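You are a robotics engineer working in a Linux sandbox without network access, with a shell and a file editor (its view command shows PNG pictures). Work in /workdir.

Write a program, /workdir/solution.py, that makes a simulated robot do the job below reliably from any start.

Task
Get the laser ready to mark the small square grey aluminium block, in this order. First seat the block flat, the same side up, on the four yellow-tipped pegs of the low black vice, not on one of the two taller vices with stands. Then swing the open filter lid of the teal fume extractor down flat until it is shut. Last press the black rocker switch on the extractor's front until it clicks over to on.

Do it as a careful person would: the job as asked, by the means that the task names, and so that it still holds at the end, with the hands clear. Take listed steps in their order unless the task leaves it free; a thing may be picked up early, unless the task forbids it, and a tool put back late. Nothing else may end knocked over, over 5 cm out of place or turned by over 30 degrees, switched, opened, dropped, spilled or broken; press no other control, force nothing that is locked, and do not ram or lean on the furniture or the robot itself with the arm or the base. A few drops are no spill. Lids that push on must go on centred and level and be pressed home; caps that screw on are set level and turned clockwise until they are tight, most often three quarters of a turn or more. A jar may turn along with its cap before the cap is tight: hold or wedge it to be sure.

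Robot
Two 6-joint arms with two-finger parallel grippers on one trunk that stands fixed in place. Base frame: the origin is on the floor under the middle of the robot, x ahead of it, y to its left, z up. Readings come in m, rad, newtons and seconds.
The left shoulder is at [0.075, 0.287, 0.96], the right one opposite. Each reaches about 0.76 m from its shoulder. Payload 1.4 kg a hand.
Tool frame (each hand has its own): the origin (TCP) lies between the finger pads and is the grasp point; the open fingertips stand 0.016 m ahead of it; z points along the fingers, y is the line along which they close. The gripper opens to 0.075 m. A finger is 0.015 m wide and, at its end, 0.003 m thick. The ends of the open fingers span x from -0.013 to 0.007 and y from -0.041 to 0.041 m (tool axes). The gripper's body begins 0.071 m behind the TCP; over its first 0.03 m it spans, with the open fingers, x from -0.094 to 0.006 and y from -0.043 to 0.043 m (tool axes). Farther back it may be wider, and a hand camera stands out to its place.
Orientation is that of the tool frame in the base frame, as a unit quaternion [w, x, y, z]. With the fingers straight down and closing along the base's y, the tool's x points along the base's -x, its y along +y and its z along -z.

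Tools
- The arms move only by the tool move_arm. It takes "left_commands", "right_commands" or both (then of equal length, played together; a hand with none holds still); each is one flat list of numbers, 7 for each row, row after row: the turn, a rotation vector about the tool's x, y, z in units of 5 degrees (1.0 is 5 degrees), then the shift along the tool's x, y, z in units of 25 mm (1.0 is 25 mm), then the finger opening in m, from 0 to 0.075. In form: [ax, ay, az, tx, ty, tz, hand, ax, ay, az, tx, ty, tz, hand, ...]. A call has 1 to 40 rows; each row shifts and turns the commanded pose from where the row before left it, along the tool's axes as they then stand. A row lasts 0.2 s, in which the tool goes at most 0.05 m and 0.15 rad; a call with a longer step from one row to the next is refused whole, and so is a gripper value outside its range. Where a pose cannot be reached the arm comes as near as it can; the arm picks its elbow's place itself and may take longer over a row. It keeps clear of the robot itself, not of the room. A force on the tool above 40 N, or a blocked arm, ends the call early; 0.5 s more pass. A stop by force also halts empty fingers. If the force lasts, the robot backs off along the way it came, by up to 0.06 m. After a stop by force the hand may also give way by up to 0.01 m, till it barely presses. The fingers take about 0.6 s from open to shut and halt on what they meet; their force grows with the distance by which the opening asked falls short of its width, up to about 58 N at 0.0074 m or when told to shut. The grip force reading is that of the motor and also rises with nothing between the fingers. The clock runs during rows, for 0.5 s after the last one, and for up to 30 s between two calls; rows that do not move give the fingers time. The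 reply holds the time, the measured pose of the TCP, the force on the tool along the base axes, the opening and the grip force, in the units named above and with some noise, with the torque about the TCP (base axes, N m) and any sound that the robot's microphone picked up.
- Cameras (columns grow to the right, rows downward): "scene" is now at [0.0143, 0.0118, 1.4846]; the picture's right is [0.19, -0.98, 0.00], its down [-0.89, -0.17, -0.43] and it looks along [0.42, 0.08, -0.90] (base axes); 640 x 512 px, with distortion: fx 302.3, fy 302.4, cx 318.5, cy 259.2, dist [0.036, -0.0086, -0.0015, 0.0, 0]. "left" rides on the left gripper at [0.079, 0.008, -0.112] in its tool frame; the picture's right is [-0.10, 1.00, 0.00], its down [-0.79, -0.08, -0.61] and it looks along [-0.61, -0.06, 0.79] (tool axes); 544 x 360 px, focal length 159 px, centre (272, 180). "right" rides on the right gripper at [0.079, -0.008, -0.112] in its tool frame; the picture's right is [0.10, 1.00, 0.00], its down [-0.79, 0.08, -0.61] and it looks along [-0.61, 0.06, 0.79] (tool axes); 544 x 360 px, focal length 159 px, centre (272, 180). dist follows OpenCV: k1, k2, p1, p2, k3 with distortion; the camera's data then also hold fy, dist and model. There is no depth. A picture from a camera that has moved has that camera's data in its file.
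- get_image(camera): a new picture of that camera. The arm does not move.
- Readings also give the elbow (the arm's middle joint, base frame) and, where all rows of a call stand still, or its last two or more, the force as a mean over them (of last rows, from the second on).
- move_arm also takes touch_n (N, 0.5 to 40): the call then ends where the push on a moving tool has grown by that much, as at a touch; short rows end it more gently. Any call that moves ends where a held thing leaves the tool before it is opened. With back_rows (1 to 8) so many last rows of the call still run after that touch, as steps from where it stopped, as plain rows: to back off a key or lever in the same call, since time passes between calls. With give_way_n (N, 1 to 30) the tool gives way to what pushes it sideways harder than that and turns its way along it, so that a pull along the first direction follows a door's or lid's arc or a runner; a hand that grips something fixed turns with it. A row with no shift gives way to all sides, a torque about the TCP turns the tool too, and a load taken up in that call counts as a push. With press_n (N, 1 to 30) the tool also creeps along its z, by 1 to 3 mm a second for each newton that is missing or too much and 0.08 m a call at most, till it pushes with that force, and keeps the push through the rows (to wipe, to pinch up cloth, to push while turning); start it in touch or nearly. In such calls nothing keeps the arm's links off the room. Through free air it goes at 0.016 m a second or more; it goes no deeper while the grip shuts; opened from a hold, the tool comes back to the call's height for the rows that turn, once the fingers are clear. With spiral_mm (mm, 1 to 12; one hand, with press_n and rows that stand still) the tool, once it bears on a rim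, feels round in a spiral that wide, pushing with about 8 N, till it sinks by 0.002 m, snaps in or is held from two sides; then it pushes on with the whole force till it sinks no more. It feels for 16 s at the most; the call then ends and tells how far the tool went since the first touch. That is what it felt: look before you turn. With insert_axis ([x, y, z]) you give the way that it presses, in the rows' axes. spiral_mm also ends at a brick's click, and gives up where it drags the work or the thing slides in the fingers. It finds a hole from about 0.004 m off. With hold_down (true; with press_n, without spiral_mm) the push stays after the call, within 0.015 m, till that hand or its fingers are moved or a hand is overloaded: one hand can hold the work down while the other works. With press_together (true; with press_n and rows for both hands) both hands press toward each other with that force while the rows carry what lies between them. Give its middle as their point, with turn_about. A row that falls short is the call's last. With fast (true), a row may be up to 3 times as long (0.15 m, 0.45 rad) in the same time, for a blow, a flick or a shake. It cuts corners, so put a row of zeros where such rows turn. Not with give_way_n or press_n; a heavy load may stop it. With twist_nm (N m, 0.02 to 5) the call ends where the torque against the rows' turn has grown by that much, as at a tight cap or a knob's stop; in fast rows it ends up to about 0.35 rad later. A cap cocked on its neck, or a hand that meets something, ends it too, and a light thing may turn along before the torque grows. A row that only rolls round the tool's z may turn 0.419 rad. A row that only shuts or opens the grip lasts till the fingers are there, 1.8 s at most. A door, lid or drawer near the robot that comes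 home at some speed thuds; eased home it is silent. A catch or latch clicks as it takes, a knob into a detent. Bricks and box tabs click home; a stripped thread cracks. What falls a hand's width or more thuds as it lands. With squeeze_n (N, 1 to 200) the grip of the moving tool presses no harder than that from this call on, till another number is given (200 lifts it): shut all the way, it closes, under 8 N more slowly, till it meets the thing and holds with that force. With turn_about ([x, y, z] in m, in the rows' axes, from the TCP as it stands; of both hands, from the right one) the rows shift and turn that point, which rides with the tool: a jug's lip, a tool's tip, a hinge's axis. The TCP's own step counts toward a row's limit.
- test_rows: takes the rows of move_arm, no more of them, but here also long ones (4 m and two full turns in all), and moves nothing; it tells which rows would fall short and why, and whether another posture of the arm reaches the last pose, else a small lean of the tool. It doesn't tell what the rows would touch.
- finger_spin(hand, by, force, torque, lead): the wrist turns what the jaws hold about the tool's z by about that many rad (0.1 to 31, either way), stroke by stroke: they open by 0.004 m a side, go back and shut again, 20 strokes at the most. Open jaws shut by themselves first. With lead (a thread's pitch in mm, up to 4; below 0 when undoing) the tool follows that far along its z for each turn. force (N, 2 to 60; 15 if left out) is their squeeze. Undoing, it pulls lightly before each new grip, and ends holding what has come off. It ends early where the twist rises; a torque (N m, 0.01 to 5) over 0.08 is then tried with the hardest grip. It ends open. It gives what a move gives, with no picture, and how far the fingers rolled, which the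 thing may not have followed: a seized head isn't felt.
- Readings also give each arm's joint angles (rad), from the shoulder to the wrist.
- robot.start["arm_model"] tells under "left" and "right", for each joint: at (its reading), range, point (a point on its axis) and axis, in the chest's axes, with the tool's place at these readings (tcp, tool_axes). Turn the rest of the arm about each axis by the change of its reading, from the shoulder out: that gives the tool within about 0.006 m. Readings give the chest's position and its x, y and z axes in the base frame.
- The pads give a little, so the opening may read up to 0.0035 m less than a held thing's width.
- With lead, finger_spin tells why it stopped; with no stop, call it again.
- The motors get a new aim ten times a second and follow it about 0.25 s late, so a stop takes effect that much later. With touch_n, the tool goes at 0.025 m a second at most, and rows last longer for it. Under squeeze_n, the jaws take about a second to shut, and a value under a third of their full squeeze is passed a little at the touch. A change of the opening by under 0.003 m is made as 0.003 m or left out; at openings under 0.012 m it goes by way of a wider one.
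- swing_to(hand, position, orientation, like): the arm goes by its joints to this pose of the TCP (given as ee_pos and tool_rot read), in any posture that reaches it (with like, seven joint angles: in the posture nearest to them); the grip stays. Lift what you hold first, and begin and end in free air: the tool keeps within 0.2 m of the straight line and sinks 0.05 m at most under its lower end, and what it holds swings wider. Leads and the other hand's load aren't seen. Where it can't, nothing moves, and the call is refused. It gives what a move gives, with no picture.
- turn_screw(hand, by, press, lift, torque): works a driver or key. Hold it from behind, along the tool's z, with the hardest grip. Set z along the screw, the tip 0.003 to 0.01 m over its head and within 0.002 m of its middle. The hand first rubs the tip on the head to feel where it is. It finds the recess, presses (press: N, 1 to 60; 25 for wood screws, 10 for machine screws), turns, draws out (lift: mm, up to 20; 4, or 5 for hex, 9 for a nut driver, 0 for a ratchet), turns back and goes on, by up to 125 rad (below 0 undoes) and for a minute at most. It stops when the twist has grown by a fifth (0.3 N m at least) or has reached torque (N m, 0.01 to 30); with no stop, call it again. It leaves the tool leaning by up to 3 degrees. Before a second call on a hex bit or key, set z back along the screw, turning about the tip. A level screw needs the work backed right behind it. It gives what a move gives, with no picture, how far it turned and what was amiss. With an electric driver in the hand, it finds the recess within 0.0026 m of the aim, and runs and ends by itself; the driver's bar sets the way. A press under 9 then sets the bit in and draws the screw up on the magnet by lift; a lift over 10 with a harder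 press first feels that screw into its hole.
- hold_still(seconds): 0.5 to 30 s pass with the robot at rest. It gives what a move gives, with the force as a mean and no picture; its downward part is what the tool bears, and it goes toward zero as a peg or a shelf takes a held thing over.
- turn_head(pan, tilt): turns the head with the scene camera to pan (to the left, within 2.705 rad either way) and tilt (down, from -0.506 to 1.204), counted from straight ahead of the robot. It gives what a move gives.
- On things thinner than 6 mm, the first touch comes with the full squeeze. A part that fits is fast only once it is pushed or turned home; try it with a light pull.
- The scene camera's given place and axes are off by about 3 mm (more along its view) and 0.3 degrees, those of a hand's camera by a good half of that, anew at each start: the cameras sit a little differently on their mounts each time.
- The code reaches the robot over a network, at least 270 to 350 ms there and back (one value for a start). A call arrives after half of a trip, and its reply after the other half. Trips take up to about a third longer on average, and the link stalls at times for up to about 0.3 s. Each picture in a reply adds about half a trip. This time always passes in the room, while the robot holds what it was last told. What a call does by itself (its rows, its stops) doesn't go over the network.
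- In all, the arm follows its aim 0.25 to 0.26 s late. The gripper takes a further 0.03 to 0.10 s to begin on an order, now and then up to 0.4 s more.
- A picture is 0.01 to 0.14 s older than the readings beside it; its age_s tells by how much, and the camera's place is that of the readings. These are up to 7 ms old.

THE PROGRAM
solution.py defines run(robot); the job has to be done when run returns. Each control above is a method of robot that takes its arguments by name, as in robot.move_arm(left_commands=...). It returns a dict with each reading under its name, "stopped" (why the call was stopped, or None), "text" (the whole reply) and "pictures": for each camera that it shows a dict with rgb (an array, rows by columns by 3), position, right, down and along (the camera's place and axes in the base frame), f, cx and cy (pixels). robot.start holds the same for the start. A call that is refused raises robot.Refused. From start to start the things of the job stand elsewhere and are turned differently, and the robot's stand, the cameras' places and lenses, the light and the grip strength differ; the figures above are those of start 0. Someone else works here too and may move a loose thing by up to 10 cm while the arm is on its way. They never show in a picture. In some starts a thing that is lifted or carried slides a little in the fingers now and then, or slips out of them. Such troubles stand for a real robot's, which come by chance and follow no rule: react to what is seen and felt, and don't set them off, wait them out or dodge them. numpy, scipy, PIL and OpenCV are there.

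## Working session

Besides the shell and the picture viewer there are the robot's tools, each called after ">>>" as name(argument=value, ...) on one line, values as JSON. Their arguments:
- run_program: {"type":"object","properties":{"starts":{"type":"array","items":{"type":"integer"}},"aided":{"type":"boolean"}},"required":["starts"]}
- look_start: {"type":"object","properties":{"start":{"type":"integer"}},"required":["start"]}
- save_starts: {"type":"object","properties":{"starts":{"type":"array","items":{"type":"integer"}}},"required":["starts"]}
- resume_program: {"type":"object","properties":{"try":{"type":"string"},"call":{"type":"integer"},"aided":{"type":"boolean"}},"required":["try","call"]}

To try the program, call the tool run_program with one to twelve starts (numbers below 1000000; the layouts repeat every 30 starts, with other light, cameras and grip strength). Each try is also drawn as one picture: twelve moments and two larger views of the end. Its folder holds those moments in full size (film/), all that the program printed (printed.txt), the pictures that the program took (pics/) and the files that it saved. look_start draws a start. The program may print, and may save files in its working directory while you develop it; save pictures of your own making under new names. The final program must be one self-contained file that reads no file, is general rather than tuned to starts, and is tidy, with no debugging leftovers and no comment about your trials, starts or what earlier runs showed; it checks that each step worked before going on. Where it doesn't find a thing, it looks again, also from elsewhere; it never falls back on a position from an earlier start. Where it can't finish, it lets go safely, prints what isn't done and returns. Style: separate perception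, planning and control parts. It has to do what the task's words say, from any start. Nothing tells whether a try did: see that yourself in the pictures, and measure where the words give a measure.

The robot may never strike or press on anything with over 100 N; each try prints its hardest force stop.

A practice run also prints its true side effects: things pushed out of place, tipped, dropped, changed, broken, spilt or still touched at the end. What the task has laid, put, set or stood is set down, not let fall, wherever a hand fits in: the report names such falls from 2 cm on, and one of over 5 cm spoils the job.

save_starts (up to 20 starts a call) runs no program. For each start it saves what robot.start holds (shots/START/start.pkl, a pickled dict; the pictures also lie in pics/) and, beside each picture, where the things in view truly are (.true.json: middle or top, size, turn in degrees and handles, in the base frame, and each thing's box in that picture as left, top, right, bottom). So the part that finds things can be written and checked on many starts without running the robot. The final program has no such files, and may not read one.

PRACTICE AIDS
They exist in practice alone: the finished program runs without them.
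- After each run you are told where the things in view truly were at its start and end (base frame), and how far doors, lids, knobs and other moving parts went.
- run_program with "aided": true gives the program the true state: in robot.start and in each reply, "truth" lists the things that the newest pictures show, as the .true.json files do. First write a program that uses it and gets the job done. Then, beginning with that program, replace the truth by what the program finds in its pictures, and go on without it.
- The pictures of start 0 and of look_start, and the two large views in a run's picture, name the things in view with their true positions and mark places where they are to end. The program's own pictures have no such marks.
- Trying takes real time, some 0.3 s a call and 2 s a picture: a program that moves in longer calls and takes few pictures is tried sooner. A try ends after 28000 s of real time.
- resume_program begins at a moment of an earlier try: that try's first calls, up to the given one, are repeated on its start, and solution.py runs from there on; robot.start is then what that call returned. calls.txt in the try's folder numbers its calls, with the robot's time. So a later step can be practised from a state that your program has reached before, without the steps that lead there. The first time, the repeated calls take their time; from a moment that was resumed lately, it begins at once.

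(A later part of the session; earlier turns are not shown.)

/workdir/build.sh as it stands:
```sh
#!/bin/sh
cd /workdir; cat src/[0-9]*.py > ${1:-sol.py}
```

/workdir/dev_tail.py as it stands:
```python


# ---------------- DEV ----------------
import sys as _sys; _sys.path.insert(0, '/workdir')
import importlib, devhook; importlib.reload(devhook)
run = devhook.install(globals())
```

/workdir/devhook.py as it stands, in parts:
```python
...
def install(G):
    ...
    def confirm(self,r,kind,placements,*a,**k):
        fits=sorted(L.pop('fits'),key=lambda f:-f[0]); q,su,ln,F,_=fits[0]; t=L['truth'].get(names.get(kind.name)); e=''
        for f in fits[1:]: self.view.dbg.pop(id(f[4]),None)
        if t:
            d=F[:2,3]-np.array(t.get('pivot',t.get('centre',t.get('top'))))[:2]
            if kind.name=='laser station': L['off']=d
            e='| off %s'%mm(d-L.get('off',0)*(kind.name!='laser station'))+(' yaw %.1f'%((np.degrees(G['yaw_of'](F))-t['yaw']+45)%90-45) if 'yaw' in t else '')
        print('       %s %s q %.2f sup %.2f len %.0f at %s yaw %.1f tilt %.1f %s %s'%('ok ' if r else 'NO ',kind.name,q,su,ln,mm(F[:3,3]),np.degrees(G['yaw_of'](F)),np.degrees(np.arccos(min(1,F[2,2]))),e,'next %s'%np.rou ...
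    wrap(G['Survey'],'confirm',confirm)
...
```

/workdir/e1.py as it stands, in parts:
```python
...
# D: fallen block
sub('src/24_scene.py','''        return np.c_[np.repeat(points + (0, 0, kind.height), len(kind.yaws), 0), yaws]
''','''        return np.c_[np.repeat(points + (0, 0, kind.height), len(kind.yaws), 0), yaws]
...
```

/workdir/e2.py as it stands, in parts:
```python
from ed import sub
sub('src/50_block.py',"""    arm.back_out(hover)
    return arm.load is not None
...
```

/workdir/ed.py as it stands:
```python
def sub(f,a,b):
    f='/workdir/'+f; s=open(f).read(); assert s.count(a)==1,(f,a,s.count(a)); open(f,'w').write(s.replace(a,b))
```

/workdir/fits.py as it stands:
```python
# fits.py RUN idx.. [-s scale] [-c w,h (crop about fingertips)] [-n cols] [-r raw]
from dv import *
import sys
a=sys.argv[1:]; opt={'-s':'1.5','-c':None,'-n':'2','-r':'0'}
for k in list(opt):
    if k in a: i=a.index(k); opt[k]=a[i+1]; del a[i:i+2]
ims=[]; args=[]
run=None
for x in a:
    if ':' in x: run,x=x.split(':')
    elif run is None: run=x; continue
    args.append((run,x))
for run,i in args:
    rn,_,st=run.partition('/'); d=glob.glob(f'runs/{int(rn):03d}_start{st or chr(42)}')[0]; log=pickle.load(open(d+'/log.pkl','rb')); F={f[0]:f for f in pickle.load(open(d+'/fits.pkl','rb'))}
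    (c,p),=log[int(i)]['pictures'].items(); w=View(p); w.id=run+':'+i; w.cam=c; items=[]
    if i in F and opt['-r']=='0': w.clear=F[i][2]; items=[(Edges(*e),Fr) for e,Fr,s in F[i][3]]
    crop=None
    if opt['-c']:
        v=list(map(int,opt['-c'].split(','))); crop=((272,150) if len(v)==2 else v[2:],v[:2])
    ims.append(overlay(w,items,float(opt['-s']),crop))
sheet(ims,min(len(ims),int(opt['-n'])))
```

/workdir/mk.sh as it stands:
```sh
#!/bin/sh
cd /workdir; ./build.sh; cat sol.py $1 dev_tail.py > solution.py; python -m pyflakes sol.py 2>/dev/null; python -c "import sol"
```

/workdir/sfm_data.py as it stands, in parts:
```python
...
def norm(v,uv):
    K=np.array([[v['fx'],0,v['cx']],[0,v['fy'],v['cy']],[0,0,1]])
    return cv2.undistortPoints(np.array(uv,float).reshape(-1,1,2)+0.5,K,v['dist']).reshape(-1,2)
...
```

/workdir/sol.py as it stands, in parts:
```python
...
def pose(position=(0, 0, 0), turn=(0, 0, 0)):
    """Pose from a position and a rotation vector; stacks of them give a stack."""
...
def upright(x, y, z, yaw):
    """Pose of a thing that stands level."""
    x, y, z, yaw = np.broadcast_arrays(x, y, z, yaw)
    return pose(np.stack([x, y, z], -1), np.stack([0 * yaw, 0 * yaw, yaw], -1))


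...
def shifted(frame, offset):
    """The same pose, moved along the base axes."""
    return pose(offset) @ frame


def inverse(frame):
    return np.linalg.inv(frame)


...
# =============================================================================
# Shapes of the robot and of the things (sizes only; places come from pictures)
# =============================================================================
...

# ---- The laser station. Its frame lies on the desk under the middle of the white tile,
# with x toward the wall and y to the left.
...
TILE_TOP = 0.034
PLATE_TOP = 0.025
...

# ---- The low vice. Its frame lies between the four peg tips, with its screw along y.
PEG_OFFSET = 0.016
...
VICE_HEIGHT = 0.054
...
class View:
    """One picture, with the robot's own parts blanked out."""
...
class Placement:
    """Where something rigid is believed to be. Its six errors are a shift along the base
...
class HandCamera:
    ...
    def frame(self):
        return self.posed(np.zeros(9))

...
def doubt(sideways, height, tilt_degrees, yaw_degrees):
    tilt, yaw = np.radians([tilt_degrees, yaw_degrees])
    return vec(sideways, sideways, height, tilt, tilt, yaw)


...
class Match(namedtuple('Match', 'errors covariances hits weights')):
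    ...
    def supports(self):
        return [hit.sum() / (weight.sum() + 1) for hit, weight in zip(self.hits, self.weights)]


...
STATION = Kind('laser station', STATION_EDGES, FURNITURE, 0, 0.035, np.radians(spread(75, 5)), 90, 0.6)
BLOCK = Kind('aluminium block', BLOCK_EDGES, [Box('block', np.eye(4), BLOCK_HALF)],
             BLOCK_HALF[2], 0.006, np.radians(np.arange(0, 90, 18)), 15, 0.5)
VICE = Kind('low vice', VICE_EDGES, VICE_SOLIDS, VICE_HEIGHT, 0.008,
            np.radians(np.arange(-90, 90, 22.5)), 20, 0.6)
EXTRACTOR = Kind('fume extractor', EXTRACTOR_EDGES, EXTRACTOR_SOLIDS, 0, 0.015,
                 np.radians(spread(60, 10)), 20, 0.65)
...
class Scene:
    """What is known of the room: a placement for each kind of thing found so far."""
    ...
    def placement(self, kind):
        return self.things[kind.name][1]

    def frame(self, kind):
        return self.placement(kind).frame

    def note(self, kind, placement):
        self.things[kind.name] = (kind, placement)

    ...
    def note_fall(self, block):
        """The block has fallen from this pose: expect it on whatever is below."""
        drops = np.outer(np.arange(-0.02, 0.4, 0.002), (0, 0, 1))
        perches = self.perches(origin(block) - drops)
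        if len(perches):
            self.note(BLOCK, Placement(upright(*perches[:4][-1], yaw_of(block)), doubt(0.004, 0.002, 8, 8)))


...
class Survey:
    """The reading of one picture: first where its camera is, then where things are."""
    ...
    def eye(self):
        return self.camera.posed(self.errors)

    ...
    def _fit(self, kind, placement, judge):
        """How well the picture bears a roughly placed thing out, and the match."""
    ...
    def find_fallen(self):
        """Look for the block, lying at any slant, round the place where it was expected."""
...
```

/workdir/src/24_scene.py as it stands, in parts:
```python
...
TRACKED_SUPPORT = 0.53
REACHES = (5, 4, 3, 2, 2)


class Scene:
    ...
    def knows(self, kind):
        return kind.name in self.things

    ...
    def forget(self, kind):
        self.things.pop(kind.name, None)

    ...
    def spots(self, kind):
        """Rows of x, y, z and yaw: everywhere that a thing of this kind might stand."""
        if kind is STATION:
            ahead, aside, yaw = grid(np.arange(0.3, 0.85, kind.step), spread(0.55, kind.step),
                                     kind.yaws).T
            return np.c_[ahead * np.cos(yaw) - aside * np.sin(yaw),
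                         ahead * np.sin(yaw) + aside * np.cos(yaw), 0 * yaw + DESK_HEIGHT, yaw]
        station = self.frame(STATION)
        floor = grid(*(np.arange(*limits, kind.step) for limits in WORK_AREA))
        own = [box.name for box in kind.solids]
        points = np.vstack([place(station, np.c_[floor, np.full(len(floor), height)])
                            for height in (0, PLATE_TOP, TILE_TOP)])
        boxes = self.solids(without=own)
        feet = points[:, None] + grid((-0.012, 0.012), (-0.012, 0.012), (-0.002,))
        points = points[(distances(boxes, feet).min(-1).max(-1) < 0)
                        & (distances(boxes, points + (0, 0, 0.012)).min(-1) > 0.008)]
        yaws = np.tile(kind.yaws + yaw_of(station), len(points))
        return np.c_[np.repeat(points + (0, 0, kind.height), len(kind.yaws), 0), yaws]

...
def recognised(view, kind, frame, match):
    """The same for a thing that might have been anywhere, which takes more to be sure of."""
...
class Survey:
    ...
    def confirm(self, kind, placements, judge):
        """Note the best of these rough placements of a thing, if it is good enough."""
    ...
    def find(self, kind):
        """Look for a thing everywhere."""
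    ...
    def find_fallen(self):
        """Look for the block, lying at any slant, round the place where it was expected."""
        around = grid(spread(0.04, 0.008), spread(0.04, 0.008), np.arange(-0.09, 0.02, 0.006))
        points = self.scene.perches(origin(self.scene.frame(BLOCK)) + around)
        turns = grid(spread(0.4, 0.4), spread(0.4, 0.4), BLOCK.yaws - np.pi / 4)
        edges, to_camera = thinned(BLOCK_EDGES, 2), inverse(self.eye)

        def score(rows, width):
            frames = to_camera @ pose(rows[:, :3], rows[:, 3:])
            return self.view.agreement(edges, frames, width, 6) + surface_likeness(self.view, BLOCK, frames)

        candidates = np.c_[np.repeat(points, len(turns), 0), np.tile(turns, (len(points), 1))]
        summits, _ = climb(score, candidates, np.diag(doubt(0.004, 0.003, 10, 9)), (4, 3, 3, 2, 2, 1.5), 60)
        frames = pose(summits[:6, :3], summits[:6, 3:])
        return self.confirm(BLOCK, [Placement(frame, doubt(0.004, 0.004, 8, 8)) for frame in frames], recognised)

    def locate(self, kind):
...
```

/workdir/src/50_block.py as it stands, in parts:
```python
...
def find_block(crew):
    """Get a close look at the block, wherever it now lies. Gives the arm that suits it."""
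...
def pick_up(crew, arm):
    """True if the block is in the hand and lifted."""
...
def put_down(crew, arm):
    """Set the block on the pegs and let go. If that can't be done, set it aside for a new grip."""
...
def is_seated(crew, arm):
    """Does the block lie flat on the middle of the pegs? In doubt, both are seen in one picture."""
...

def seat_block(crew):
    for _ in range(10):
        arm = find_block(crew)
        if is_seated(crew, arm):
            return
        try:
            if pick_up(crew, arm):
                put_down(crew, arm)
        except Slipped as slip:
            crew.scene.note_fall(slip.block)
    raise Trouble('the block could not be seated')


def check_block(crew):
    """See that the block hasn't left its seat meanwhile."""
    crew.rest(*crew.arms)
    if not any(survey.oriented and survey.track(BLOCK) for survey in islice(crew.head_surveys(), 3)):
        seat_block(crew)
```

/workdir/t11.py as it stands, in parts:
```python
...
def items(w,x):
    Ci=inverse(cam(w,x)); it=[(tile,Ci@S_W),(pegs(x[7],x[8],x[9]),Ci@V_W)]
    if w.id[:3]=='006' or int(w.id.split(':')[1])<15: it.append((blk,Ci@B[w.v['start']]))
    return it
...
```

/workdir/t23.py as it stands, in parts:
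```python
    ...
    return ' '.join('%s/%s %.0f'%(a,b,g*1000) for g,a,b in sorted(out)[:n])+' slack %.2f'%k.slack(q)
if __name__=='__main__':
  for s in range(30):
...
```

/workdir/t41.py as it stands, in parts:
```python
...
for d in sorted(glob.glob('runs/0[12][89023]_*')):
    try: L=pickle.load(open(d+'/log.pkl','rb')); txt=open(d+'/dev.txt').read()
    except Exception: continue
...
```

```bash
cd /workdir && cat > t43.py <<'E'
# offline: rebuild surveys from logged fits
from dv import *
import re,sys,time
np.set_printoptions(linewidth=220,precision=1,suppress=True)
KINDS={len(k.edges.points):k for k in (STATION,EXTRACTOR,VICE,BLOCK)}
def load(d):
    log=pickle.load(open(d+'/log.pkl','rb')); F=pickle.load(open(d+'/fits.pkl','rb')); txt=open(d+'/dev.txt').read()
    def last(name,upto=None):
        m=re.findall(r'ok  %s .* at \[ *(\S+) +(\S+) +(\S+?) *\] yaw (\S+)'%name,txt[:upto])
        return upright(*[float(v)/1000 for v in m[-1][:3]],np.radians(float(m[-1][3]))) if m else None
    return log,{int(f[0]):f for f in F},txt,last
def survey(log,F,txt,last,i):
    (c,p),=log[i]['pictures'].items(); w=View(p); w.clear=F[i][2]; w.cam=c; w.id=str(i)
    seen={KINDS[len(e[0])].name:Fr for e,Fr,s in F[i][3] if len(e[0]) in KINDS}
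    at=txt.index(' %3d PIC'%i); S=last('laser station'); eye=S@inverse(seen[STATION.name]); sc=Scene()
    sc.note(STATION,Placement(S,doubt(1e-4,1e-4,.01,.01))); sc.note(EXTRACTOR,Placement(last('fume extractor',at),doubt(1e-3,1e-4,.05,.5)))
    sc.note(VICE,Placement(last('low vice',at),doubt(1e-3,1e-4,.05,1)))
    if BLOCK.name in seen: sc.note(BLOCK,Placement(eye@seen[BLOCK.name],doubt(1e-3,1e-3,2,2)))
    return Survey(sc,w,Placement(eye,doubt(.001,.001,.2,.2)))
if __name__=='__main__':
  for d in sorted(glob.glob('runs/02[0235]_*')+glob.glob('runs/019_*')):
    try: log,F,txt,last=load(d)
    except Exception: continue
    ids=[int(x) for x in re.findall(r'<- lower_block True(?:.*\n)*? *(\d+) PIC',txt)]
    if '025' in d: ids=[10,13,25]+ids
    for i in ids:
        s=survey(log,F,txt,last,i); B0=s.scene.frame(BLOCK); q0,M0=s._fit(BLOCK,s.scene.placement(BLOCK),still_there)
        t=time.time(); ok=s.find_fallen(); B=s.scene.frame(BLOCK); q,M=s._fit(BLOCK,s.scene.placement(BLOCK),still_there)
        print(d[5:],i,'tracked sup %.2f tilt %.1f'%(M0.supports[-1],np.degrees(np.arccos(min(1,B0[2,2])))),'| search',ok,'sup %.2f'%M.supports[-1],'moved',(B-B0)[:3,3]*1000,'tilt %.1f'%np.degrees(np.arccos(min(1,B[2,2]))),'t %.1f'%(time.time()-t))
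E
python t43.py
```

```text
019_start14 55 tracked sup 0.73 tilt 0.1 | search False sup 0.73 moved [0. 0. 0.] tilt 0.1 t 0.5
019_start28 70 tracked sup 0.77 tilt 1.0 | search True sup 0.82 moved [ -3.4   6.  -10.3] tilt 31.9 t 0.4
019_start4 54 tracked sup 0.70 tilt 0.6 | search False sup 0.70 moved [0. 0. 0.] tilt 0.6 t 0.4
019_start6 61 tracked sup 0.66 tilt 0.2 | search True sup 0.75 moved [-15.4   4.6  -4.8] tilt 33.2 t 0.5
019_start7 61 tracked sup 0.67 tilt 1.0 | search False sup 0.67 moved [0. 0. 0.] tilt 1.0 t 0.4
019_start8 54 tracked sup 0.69 tilt 0.6 | search False sup 0.69 moved [0. 0. 0.] tilt 0.6 t 0.5
020_start11 61 tracked sup 0.79 tilt 0.9 | search True sup 0.77 moved [-1.2 -0.4  0.5] tilt 2.7 t 0.5
020_start12 62 tracked sup 0.67 tilt 0.6 | search False sup 0.67 moved [0. 0. 0.] tilt 0.6 t 0.4
020_start15 61 tracked sup 0.77 tilt 0.6 | search False sup 0.77 moved [0. 0. 0.] tilt 0.6 t 0.4
020_start20 62 tracked sup 0.83 tilt 0.8 | search False sup 0.83 moved [0. 0. 0.] tilt 0.8 t 0.4
020_start21 74 tracked sup 0.72 tilt 0.5 | search False sup 0.72 moved [0. 0. 0.] tilt 0.5 t 0.5
022_start10 66 tracked sup 0.74 tilt 0.6 | search False sup 0.74 moved [0. 0. 0.] tilt 0.6 t 0.5
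022_start13 58 tracked sup 0.62 tilt 0.5 | search False sup 0.62 moved [0. 0. 0.] tilt 0.5 t 0.4
022_start16 62 tracked sup 0.67 tilt 0.3 | search False sup 0.67 moved [0. 0. 0.] tilt 0.3 t 0.4
022_start17 72 tracked sup 0.67 tilt 0.5 | search False sup 0.67 moved [0. 0. 0.] tilt 0.5 t 0.5
022_start18 62 tracked sup 0.62 tilt 0.4 | search False sup 0.62 moved [0. 0. 0.] tilt 0.4 t 0.4
022_start19 90 tracked sup 0.70 tilt 0.5 | search False sup 0.70 moved [0. 0. 0.] tilt 0.5 t 0.5
023_start10 63 tracked sup 0.72 tilt 1.2 | search False sup 0.72 moved [0. 0. 0.] tilt 1.2 t 0.4
023_start22 61 tracked sup 0.69 tilt 0.6 | search False sup 0.69 moved [0. 0. 0.] tilt 0.6 t 0.5
023_start23 66 tracked sup 0.65 tilt 0.6 | search False sup 0.65 moved [0. 0. 0.] tilt 0.6 t 0.4
023_start25 62 tracked sup 0.59 tilt 0.3 | search False sup 0.59 moved [0. 0. 0.] tilt 0.3 t 0.5
023_start26 64 tracked sup 0.71 tilt 1.3 | search False sup 0.71 moved [0. 0. 0.] tilt 1.3 t 0.5
023_start27 67 tracked sup 0.86 tilt 0.9 | search False sup 0.86 moved [0. 0. 0.] tilt 0.9 t 0.5Traceback (most recent call last):
  File "/workdir/t43.py", line 27, in <module>
    s=survey(log,F,txt,last,i); B0=s.scene.frame(BLOCK); q0,M0=s._fit(BLOCK,s.scene.placement(BLOCK),still_there)
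  File "/workdir/t43.py", line 19, in survey
    return Survey(sc,w,Placement(eye,doubt(.001,.001,.2,.2)))
  File "/workdir/sol.py", line 814, in __init__
    self.landmarks = [self._target(kind, placement) for kind, placement in scene.things.values()
                      ~~~~~~~~~~~~^^^^^^^^^^^^^^^^^
  File "/workdir/sol.py", line 823, in _target
    others = self.scene.solids(without=[box.name for box in kind.solids] + ['lid'])
  File "/workdir/sol.py", line 726, in solids
    boxes = [box.placed(placement.frame)
             ~~~~~~~~~~^^^^^^^^^^^^^^^^^
  File "/workdir/sol.py", line 143, in placed
    return Box(self.name, frame @ self.frame, self.half)
                          ~~~~~~^~~~~~~~~~~~
ValueError: matmul: Input operand 0 does not have enough dimensions (has 0, gufunc core with signature (n?,k),(k,m?)->(n?,m?) requires 1)
```

```bash
cd /workdir && python fits.py 23/25:62 22/13:58 19/6:61 19/28:70 25/10:10 25/10:88 -s 4 -c 110,90,272,170 -n 3 -r 1 && cp v/m.png v/m_raw.png && python fits.py 23/25:62 22/13:58 19/6:61 19/28:70 25/10:10 25/10:88 -s 4 -c 110,90,272,170 -n 3 && python - <<'E'
import cv2,numpy as np
cv2.imwrite('/workdir/v/m.png',np.vstack([cv2.imread('/workdir/v/m_raw.png'),cv2.imread('/workdir/v/m.png')]))
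E
```

```text
(no output)
```

View /workdir/v/m.png

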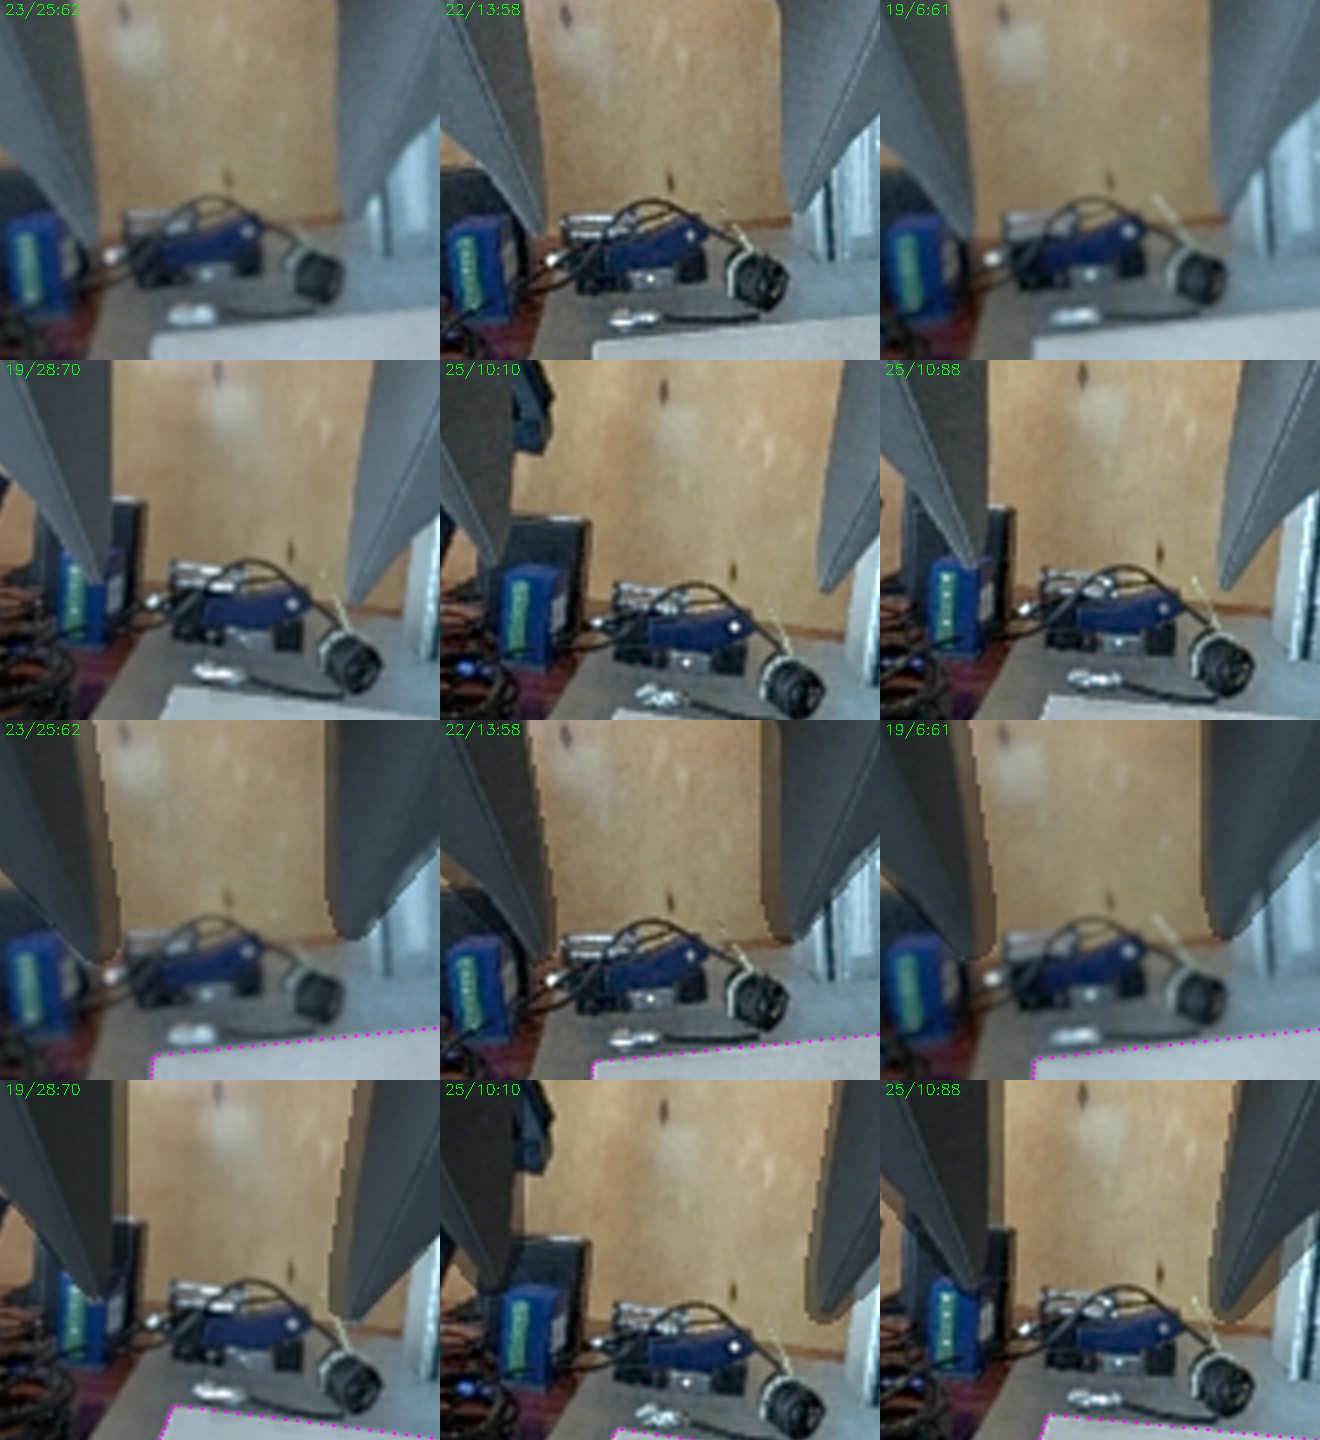

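```bash
cd /workdir && cat > crop.sh <<'E'
#!/bin/sh
# crop.sh "pics" w,h,x,y scale cols : raw above, overlay below
python fits.py $1 -s $3 -c $2 -n $4 -r 1 && cp v/m.png v/m_raw.png && python fits.py $1 -s $3 -c $2 -n $4 && python -c "
import cv2,numpy as np
cv2.imwrite('/workdir/v/m.png',np.vstack([cv2.imread('/workdir/v/m_raw.png'),cv2.imread('/workdir/v/m.png')]))"
E
chmod +x crop.sh; ./crop.sh "23/25:62 22/13:58 19/28:70 25/10:10 25/10:88" 80,90,272,88 3.5 5
```

```text
(no output)
```

View /workdir/v/m.png

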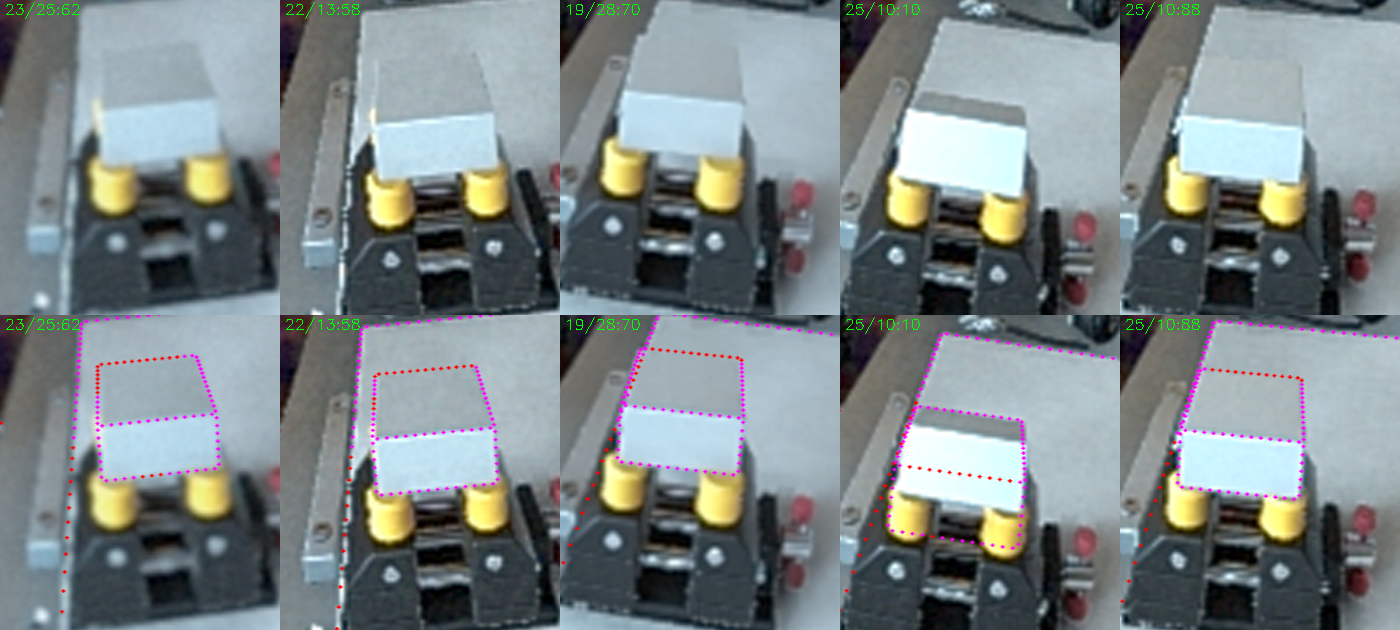

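```bash
cd /workdir && cat > t44.py <<'E'
from t43 import *
rng=np.random.default_rng(0); res=[]
conf=Survey._fit
def fit(self,*a):
    r=conf(self,*a); Q.append(r[0]); return r
Survey._fit=fit
for d in sorted(glob.glob('runs/02[023]_*')+glob.glob('runs/019_*')):
    try: log,F,txt,last=load(d)
    except Exception: continue
    ids=[int(x) for x in re.findall(r' *(\d+) PIC hand.*\n +ok  alu',txt)][:3]; out=[]
    for i in ids:
        s=survey(log,F,txt,last,i); B0=s.scene.frame(BLOCK)
        # true block, expected 2 cm off
        Q=[]; s.scene.note(BLOCK,Placement(shifted(B0,(0.015,-0.015,0)),doubt(.004,.002,8,8))); ok=s.find_fallen(); B=s.scene.frame(BLOCK)
        out.append('T %.2f %s t%.0f'%(max(Q),(B-B0)[:3,3]*1000,np.degrees(np.arccos(min(1,B[2,2])))))
        qs=[]
        for off in ((0,-0.1),(0,0.1),(0.1,0),(0.07,-0.09)):
            s=survey(log,F,txt,last,i); Q=[]; s.scene.note_fall(shifted(B0,(*off,0.1))); 
            try: s.find_fallen(); qs.append(max(Q))
            except Exception as e: qs.append(-1); print(e)
        out.append('F %.2f'%max(qs)); res+=qs
    print(d[5:],' | '.join(out))
print(np.sort(res)[::-1][:30].round(2).tolist(),len(res))
E
python t44.py
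```

```text
019_start14 T 1.67 [-2.8  2.9  1.8] t2 | F 1.67 | T 1.44 [-2.3  1.3  0.4] t0 | F 1.45 | T 0.98 [ 15. -15.   0.] t0 | F 1.03
019_start28 T 1.13 [-0.8  0.3  1.2] t18 | F 1.57 | T 1.84 [-0.   0.4  0.3] t4 | F 0.83 | T 1.94 [-2.1 -0.9 -3. ] t9 | F 1.31
019_start4 T 1.33 [-2.8  0.9  1.7] t5 | F 1.38 | T 1.58 [-1.3  0.1  0.5] t1 | F 1.59 | T 1.61 [-0.5 -0.   0.2] t1 | F 1.61
019_start6 T 1.73 [ 0.5  0.5 -0.5] t4 | F 1.05 | T 1.83 [ 2.7  0.6 -1.5] t2 | F 1.42 | T 1.89 [-1.1  0.7  0.4] t1 | F 1.29
019_start7 T 1.79 [-5.4  0.4  1.8] t34 | F 0.88 | T 1.84 [-2.9 -0.1  1.9] t2 | F 1.84 | T 1.95 [ 0.4 -0.1 -0.2] t0 | F 1.95
019_start8 T 1.69 [-0.2  0.5  0.1] t4 | F 1.00 | T 1.70 [-0.6 -0.   0.2] t1 | F 1.25 | T 1.80 [-0.3  0.1 -0.1] t1 | F 1.43
020_start11 T 1.79 [-0.7  0.   1.3] t3 | F 0.92 | T 1.86 [ 0.2  0.1 -0.3] t1 | F 1.17 | T 1.95 [ 1.3  0.  -0.8] t1 | F 1.11
020_start12 T 1.72 [-5.  -0.1  3.4] t3 | F 0.92 | T 1.89 [-0.9 -0.4  0.2] t0 | F 0.85 | T 1.90 [-0.2 -3.4 -2.6] t7 | F 1.22
020_start15 T 1.82 [-2.7  0.9  3.6] t6 | F 1.21 | T 1.67 [ 1.6  0.3 -1.7] t2 | F 1.67 | T 1.57 [ 0.7 -0.  -0.6] t1 | F 1.19
020_start20 T 1.83 [ 4.2  1.1 -4. ] t4 | F 1.52 | T 1.89 [-0.2  0.6 -0.1] t2 | F 1.01 | T 1.84 [ 0.2  0.3 -0.2] t1 | F 1.10
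020_start21 T 1.85 [ 1.   0.2 -1.1] t5 | F 0.93 | T 1.90 [ 2.2 -0.  -1.9] t3 | F 0.94 | T 1.87 [ 0.3  0.1 -0.3] t2 | F 0.99
022_start10 T 1.95 [-4.4 -0.6  8.1] t41 | F 0.97 | T 1.86 [-2.2  0.2  0.9] t1 | F 1.86 | T 1.77 [-0.4 -0.7 -0. ] t1 | F 1.77
022_start13 T 1.75 [-2.7  0.   3. ] t4 | F 0.99 | T 1.89 [-0.9 -0.1  0.3] t2 | F 1.22 | T 1.71 [ 0.1 -0.2 -0.2] t1 | F 1.22
022_start16 T 1.94 [-1.1 -0.   0.6] t3 | F 1.26 | T 1.95 [ 0.1  0.  -0.3] t1 | F 0.87 | T 1.90 [-0.1  0.1 -0.1] t1 | F 1.07
022_start17 T 1.92 [-2.1  0.1  2.8] t4 | F 0.80 | T 1.95 [-1.1  0.1  0.6] t2 | F 0.99 | T 1.92 [-1.4 -0.   0.5] t1 | F 0.80
022_start18 T 1.46 [-3.2  2.5  5. ] t10 | F 0.86 | T 1.67 [-3.3  0.7  3.1] t5 | F 0.97 | T 1.60 [-2.2 -0.5  0.9] t2 | F 1.27
022_start19 T 1.34 [-6.2  0.8  4.1] t6 | F 1.41 | T 1.60 [-4.2 -0.   1.1] t2 | F 1.58 | T 1.69 [ 5.4 -0.1 -0.9] t1 | F 1.69
023_start10 T 1.95 [-3.3  0.6  6.2] t41 | F 0.98 | T 1.88 [-0.5 -0.1  0.3] t1 | F 1.03 | T 1.90 [ 0.1  0.2 -0.2] t1 | F 0.90
023_start22 T 1.80 [ 1.9 -0.1 -1.7] t3 | F 0.97 | T 1.96 [-0.3 -0.  -0. ] t1 | F 1.01 | T 1.95 [ 0.2 -0.  -0.3] t1 | F 1.16
023_start23 T 1.72 [ 1.2  0.1 -0.9] t3 | F 0.93 | T 1.43 [-5.9 -0.7  2. ] t2 | F 1.43 | T 1.66 [-4.  -0.6  0.7] t1 | F 1.69
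023_start25 T 1.91 [ 0.5  0.  -0.4] t3 | F 1.08 | T 1.73 [ 0.5  0.4 -0.6] t1 | F 1.26 | T 1.38 [ 0.  -0.1 -0.2] t1 | F 0.85
023_start26 T 1.94 [-2.1 -1.  -0.5] t38 | F 0.90 | T 1.90 [-0.9 -0.   0.3] t1 | F 1.35 | T 1.92 [ 0.2 -0.2 -0.3] t1 | F 1.57
023_start27 T 1.83 [-2.9 -0.   2.4] t3 | F 1.27 | T 1.84 [-1.5 -0.1  1.1] t3 | F 1.06 | T 1.94 [-0.4  0.  -0. ] t2 | F 1.20
[1.95, 1.86, 1.84, 1.77, 1.69, 1.69, 1.67, 1.67, 1.61, 1.59, 1.58, 1.57, 1.57, 1.52, 1.51, 1.45, 1.43, 1.43, 1.42, 1.41, 1.38, 1.35, 1.35, 1.31, 1.31, 1.29, 1.27, 1.27, 1.27, 1.26] 276
```

```bash
cd /workdir && python - <<'E'
s=open('t44.py').read()
s=s.replace("try: s.find_fallen(); qs.append(max(Q))","try: ok=s.find_fallen(); qs.append(max(Q) if not ok or np.linalg.norm((s.scene.frame(BLOCK)-B0)[:3,3])>0.02 else 0)").replace("    print(d[5:],' | '.join(out))\n","")
open('t44.py','w').write(s)
E
python t44.py
```

```text
[1.67, 1.57, 1.57, 1.52, 1.51, 1.43, 1.42, 1.35, 1.35, 1.31, 1.31, 1.29, 1.27, 1.27, 1.27, 1.26, 1.26, 1.25, 1.22, 1.22, 1.22, 1.21, 1.2, 1.19, 1.18, 1.17, 1.16, 1.16, 1.16, 1.14] 276
```

```bash
cd /workdir && python - <<'E'
from ed import sub
sub('src/24_scene.py',"""        frames = pose(summits[:6, :3], summits[:6, 3:])
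        return self.confirm(BLOCK, [Placement(frame, doubt(0.004, 0.004, 8, 8)) for frame in frames], recognised)
""","""        placements = [Placement(pose(row[:3], row[3:]), doubt(0.004, 0.004, 8, 8)) for row in summits[:6]]
        return self.confirm(BLOCK, placements, lambda *fit: recognised(*fit) / SLANT_CAUTION)
""")
sub('src/24_scene.py',"REACHES = (5, 4, 3, 2, 2)\n","SLANT_CAUTION = 1.6  # a block at any slant fits more things than a level one does\nREACHES = (5, 4, 3, 2, 2)\n")
sub('src/24_scene.py',"""                            for height in (0, PLATE_TOP, TILE_TOP)])
""","""                            for height in (0, PLATE_TOP, TILE_TOP, TILE_TOP + VICE_HEIGHT)[:3 + (kind is BLOCK)]])
""")
sub('src/50_block.py',"""def seat_block(crew):
    for _ in range(10):
        arm = find_block(crew)
        if is_seated(crew, arm):
            return
        try:
            if pick_up(crew, arm):
                put_down(crew, arm)
        except Slipped as slip:
            crew.scene.note_fall(slip.block)
""",'''def seat_block(crew):
    """A block that has fallen is taken up again, however well it seems to lie."""
    fallen = False
    for _ in range(10):
        arm = find_block(crew)
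        if not fallen and is_seated(crew, arm):
            return
        try:
            if pick_up(crew, arm):
                put_down(crew, arm)
                fallen = False
        except Slipped as slip:
            crew.scene.note_fall(slip.block)
            fallen = True
''')
E
./build.sh; cat > t45.py <<'E'
from t43 import *
conf=Survey._fit
def fit(self,*a):
    r=conf(self,*a); Q.append((r[0],a[1].frame)); return r
Survey._fit=fit
for d in sorted(glob.glob('runs/02[023]_*')+glob.glob('runs/019_*')):
    try: log,F,txt,last=load(d)
    except Exception: continue
    out=[]
    for pat in (r'-> check_block(?:.*\n)*? *(\d+) PIC scene',r'-> find_block(?:.*\n)*? *(\d+) PIC scene'):
      for i in [int(x) for x in re.findall(pat,txt)][:1]:
        s=survey(log,F,txt,last,i); B0=s.scene.frame(BLOCK) if s.scene.knows(BLOCK) else np.eye(4); Q=[]; q0,M0=s._fit(BLOCK,s.scene.placement(BLOCK),still_there) ; s.scene.forget(BLOCK)
        Q=[]; ok=s.find(BLOCK); Q.sort(key=lambda q:-q[0])
        out.append('track %.2f find '%M0.supports[-1]+' '.join('%.2f %s'%(q,((Fr-B0)[:3,3]*1000).round()) for q,Fr in Q[:2]))
    print(d[5:],' | '.join(out))
E
python t45.py
```

```text
019_start14 track 0.62 find 1.46 [ 3. -2.  0.] 1.26 [ 3. -2.  0.] | track 0.68 find 1.23 [-6.  1. -0.] 0.71 [-164.   31.   25.]
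019_start28 track 0.81 find 1.47 [ 1. -2. -1.] 1.45 [ 0. -1. -1.] | track 0.73 find 0.98 [ 8. -3.  0.] 0.92 [3. 3. 0.]
019_start4 track 0.79 find 1.50 [ 1. -0. -0.] 1.49 [ 1.  0. -0.] | track 0.78 find 1.29 [-2.  0.  0.] 1.29 [-2.  0.  0.]
019_start6 track 0.82 find 1.57 [ 1.  0. -1.] 1.48 [ 1. -1. -1.] | track 0.72 find 1.17 [-6.  3.  0.] 1.11 [2. 3. 0.]
019_start7 track 0.86 find 1.53 [-0. -2. -0.] 1.49 [-1. -1. -0.] | track 0.67 find 1.24 [-2.  2.  0.] 1.22 [-2.  2.  0.]
019_start8 track 0.81 find 1.43 [-0. -0. -0.] 1.24 [-0. -1. -0.] | track 0.71 find 1.25 [-7. -0. -0.] 1.17 [-1.  1. -0.]
020_start11 track 0.84 find 1.55 [-1. -1.  0.] 1.47 [-0. -1.  0.] | track 0.69 find 1.31 [-1.  0. -0.] 1.31 [-1.  0. -0.]
020_start12 track 0.79 find 1.45 [ 0.  0. -0.] 1.42 [ 0. -1. -0.] | track 0.69 find 1.28 [-2. -2. -0.] 1.26 [-3. -2. -0.]
020_start15 track 0.88 find 1.59 [-1. -1.  1.] 1.59 [-1. -1.  1.] | track 0.87 find 1.72 [ 0. -0.  0.] 1.63 [-0. -0.  0.]
020_start20 track 0.75 find 1.50 [-1. -1.  0.] 1.36 [-1. -2.  0.] | track 0.88 find 1.62 [ 1.  1. -0.] 1.53 [ 1.  2. -0.]
020_start21 track 0.78 find 1.44 [-1. -1.  1.] 1.39 [-1. -1.  1.] | track 0.79 find 1.41 [-1.  1.  0.] 1.41 [-0.  0.  0.]
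022_start10 track 0.78 find 0.78 [1. 3. 0.] 0.74 [-5.  4.  0.] | track 0.82 find 1.46 [-6.  1. -0.] 1.44 [-6.  0. -0.]
022_start13 track 0.82 find 1.48 [-1. -2. -0.] 1.46 [-1. -0. -0.] | track 0.67 find 1.29 [-3.  0. -0.] 1.29 [-3.  0. -0.]
022_start16 track 0.83 find 1.48 [ 0. -0. -0.] 1.38 [-0.  0. -0.] | track 0.64 find 1.22 [-2.  2.  0.] 1.15 [-2.  2.  0.]
022_start17 track 0.80 find 1.52 [-1. -1.  0.] 1.47 [-1. -0.  0.] | track 0.75 find 1.43 [-1.  2.  0.] 1.24 [-1.  3.  0.]
022_start18 track 0.87 find 1.57 [-0. -1.  0.] 1.46 [-1. -1.  0.] | track 0.70 find 1.28 [-1. -0.  0.] 1.25 [-1.  0.  0.]
022_start19 track 0.82 find 1.29 [-0.  0.  0.] 1.27 [-0.  1.  0.] | track 0.79 find 1.38 [-4. -1.  0.] 1.34 [-5. -1.  0.]
023_start10 track 0.80 find 1.45 [-6. -1.  0.] 1.39 [-0.  1.  0.]
023_start22 track 0.75 find 1.38 [-0. -1.  0.] 1.36 [-0.  0.  0.] | track 0.74 find 1.31 [-0.  1. -0.] 1.31 [ 1.  1. -0.]
023_start23 track 0.77 find 1.43 [-0. -1. -0.] 1.24 [ 0. -1. -0.] | track 0.85 find 1.63 [-0. -0. -0.] 1.55 [-1. -0. -0.]
023_start25 track 0.78 find 1.36 [ 0. -1.  0.] 1.35 [ 0. -0.  0.] | track 0.77 find 1.39 [-1.  1.  0.] 1.39 [-1.  1.  0.]
023_start26 track 0.80 find 1.44 [ 1. -0. -1.] 1.42 [ 2.  0. -1.] | track 0.67 find 1.23 [-2.  2.  0.] 1.19 [-3.  3.  0.]
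023_start27 track 0.79 find 1.42 [-0. -1.  1.] 1.41 [-0.  0.  1.] | track 0.72 find 1.32 [-1.  1.  0.] 1.32 [-1.  1.  0.]
```

```bash
cd /workdir && python - <<'E'
from ed import sub
sub('src/24_scene.py',"TILE_TOP + VICE_HEIGHT)[:3 + (kind is BLOCK)]])","TILE_TOP + VICE_HEIGHT)])")
E
./mk.sh
```

```text
(no output)
```

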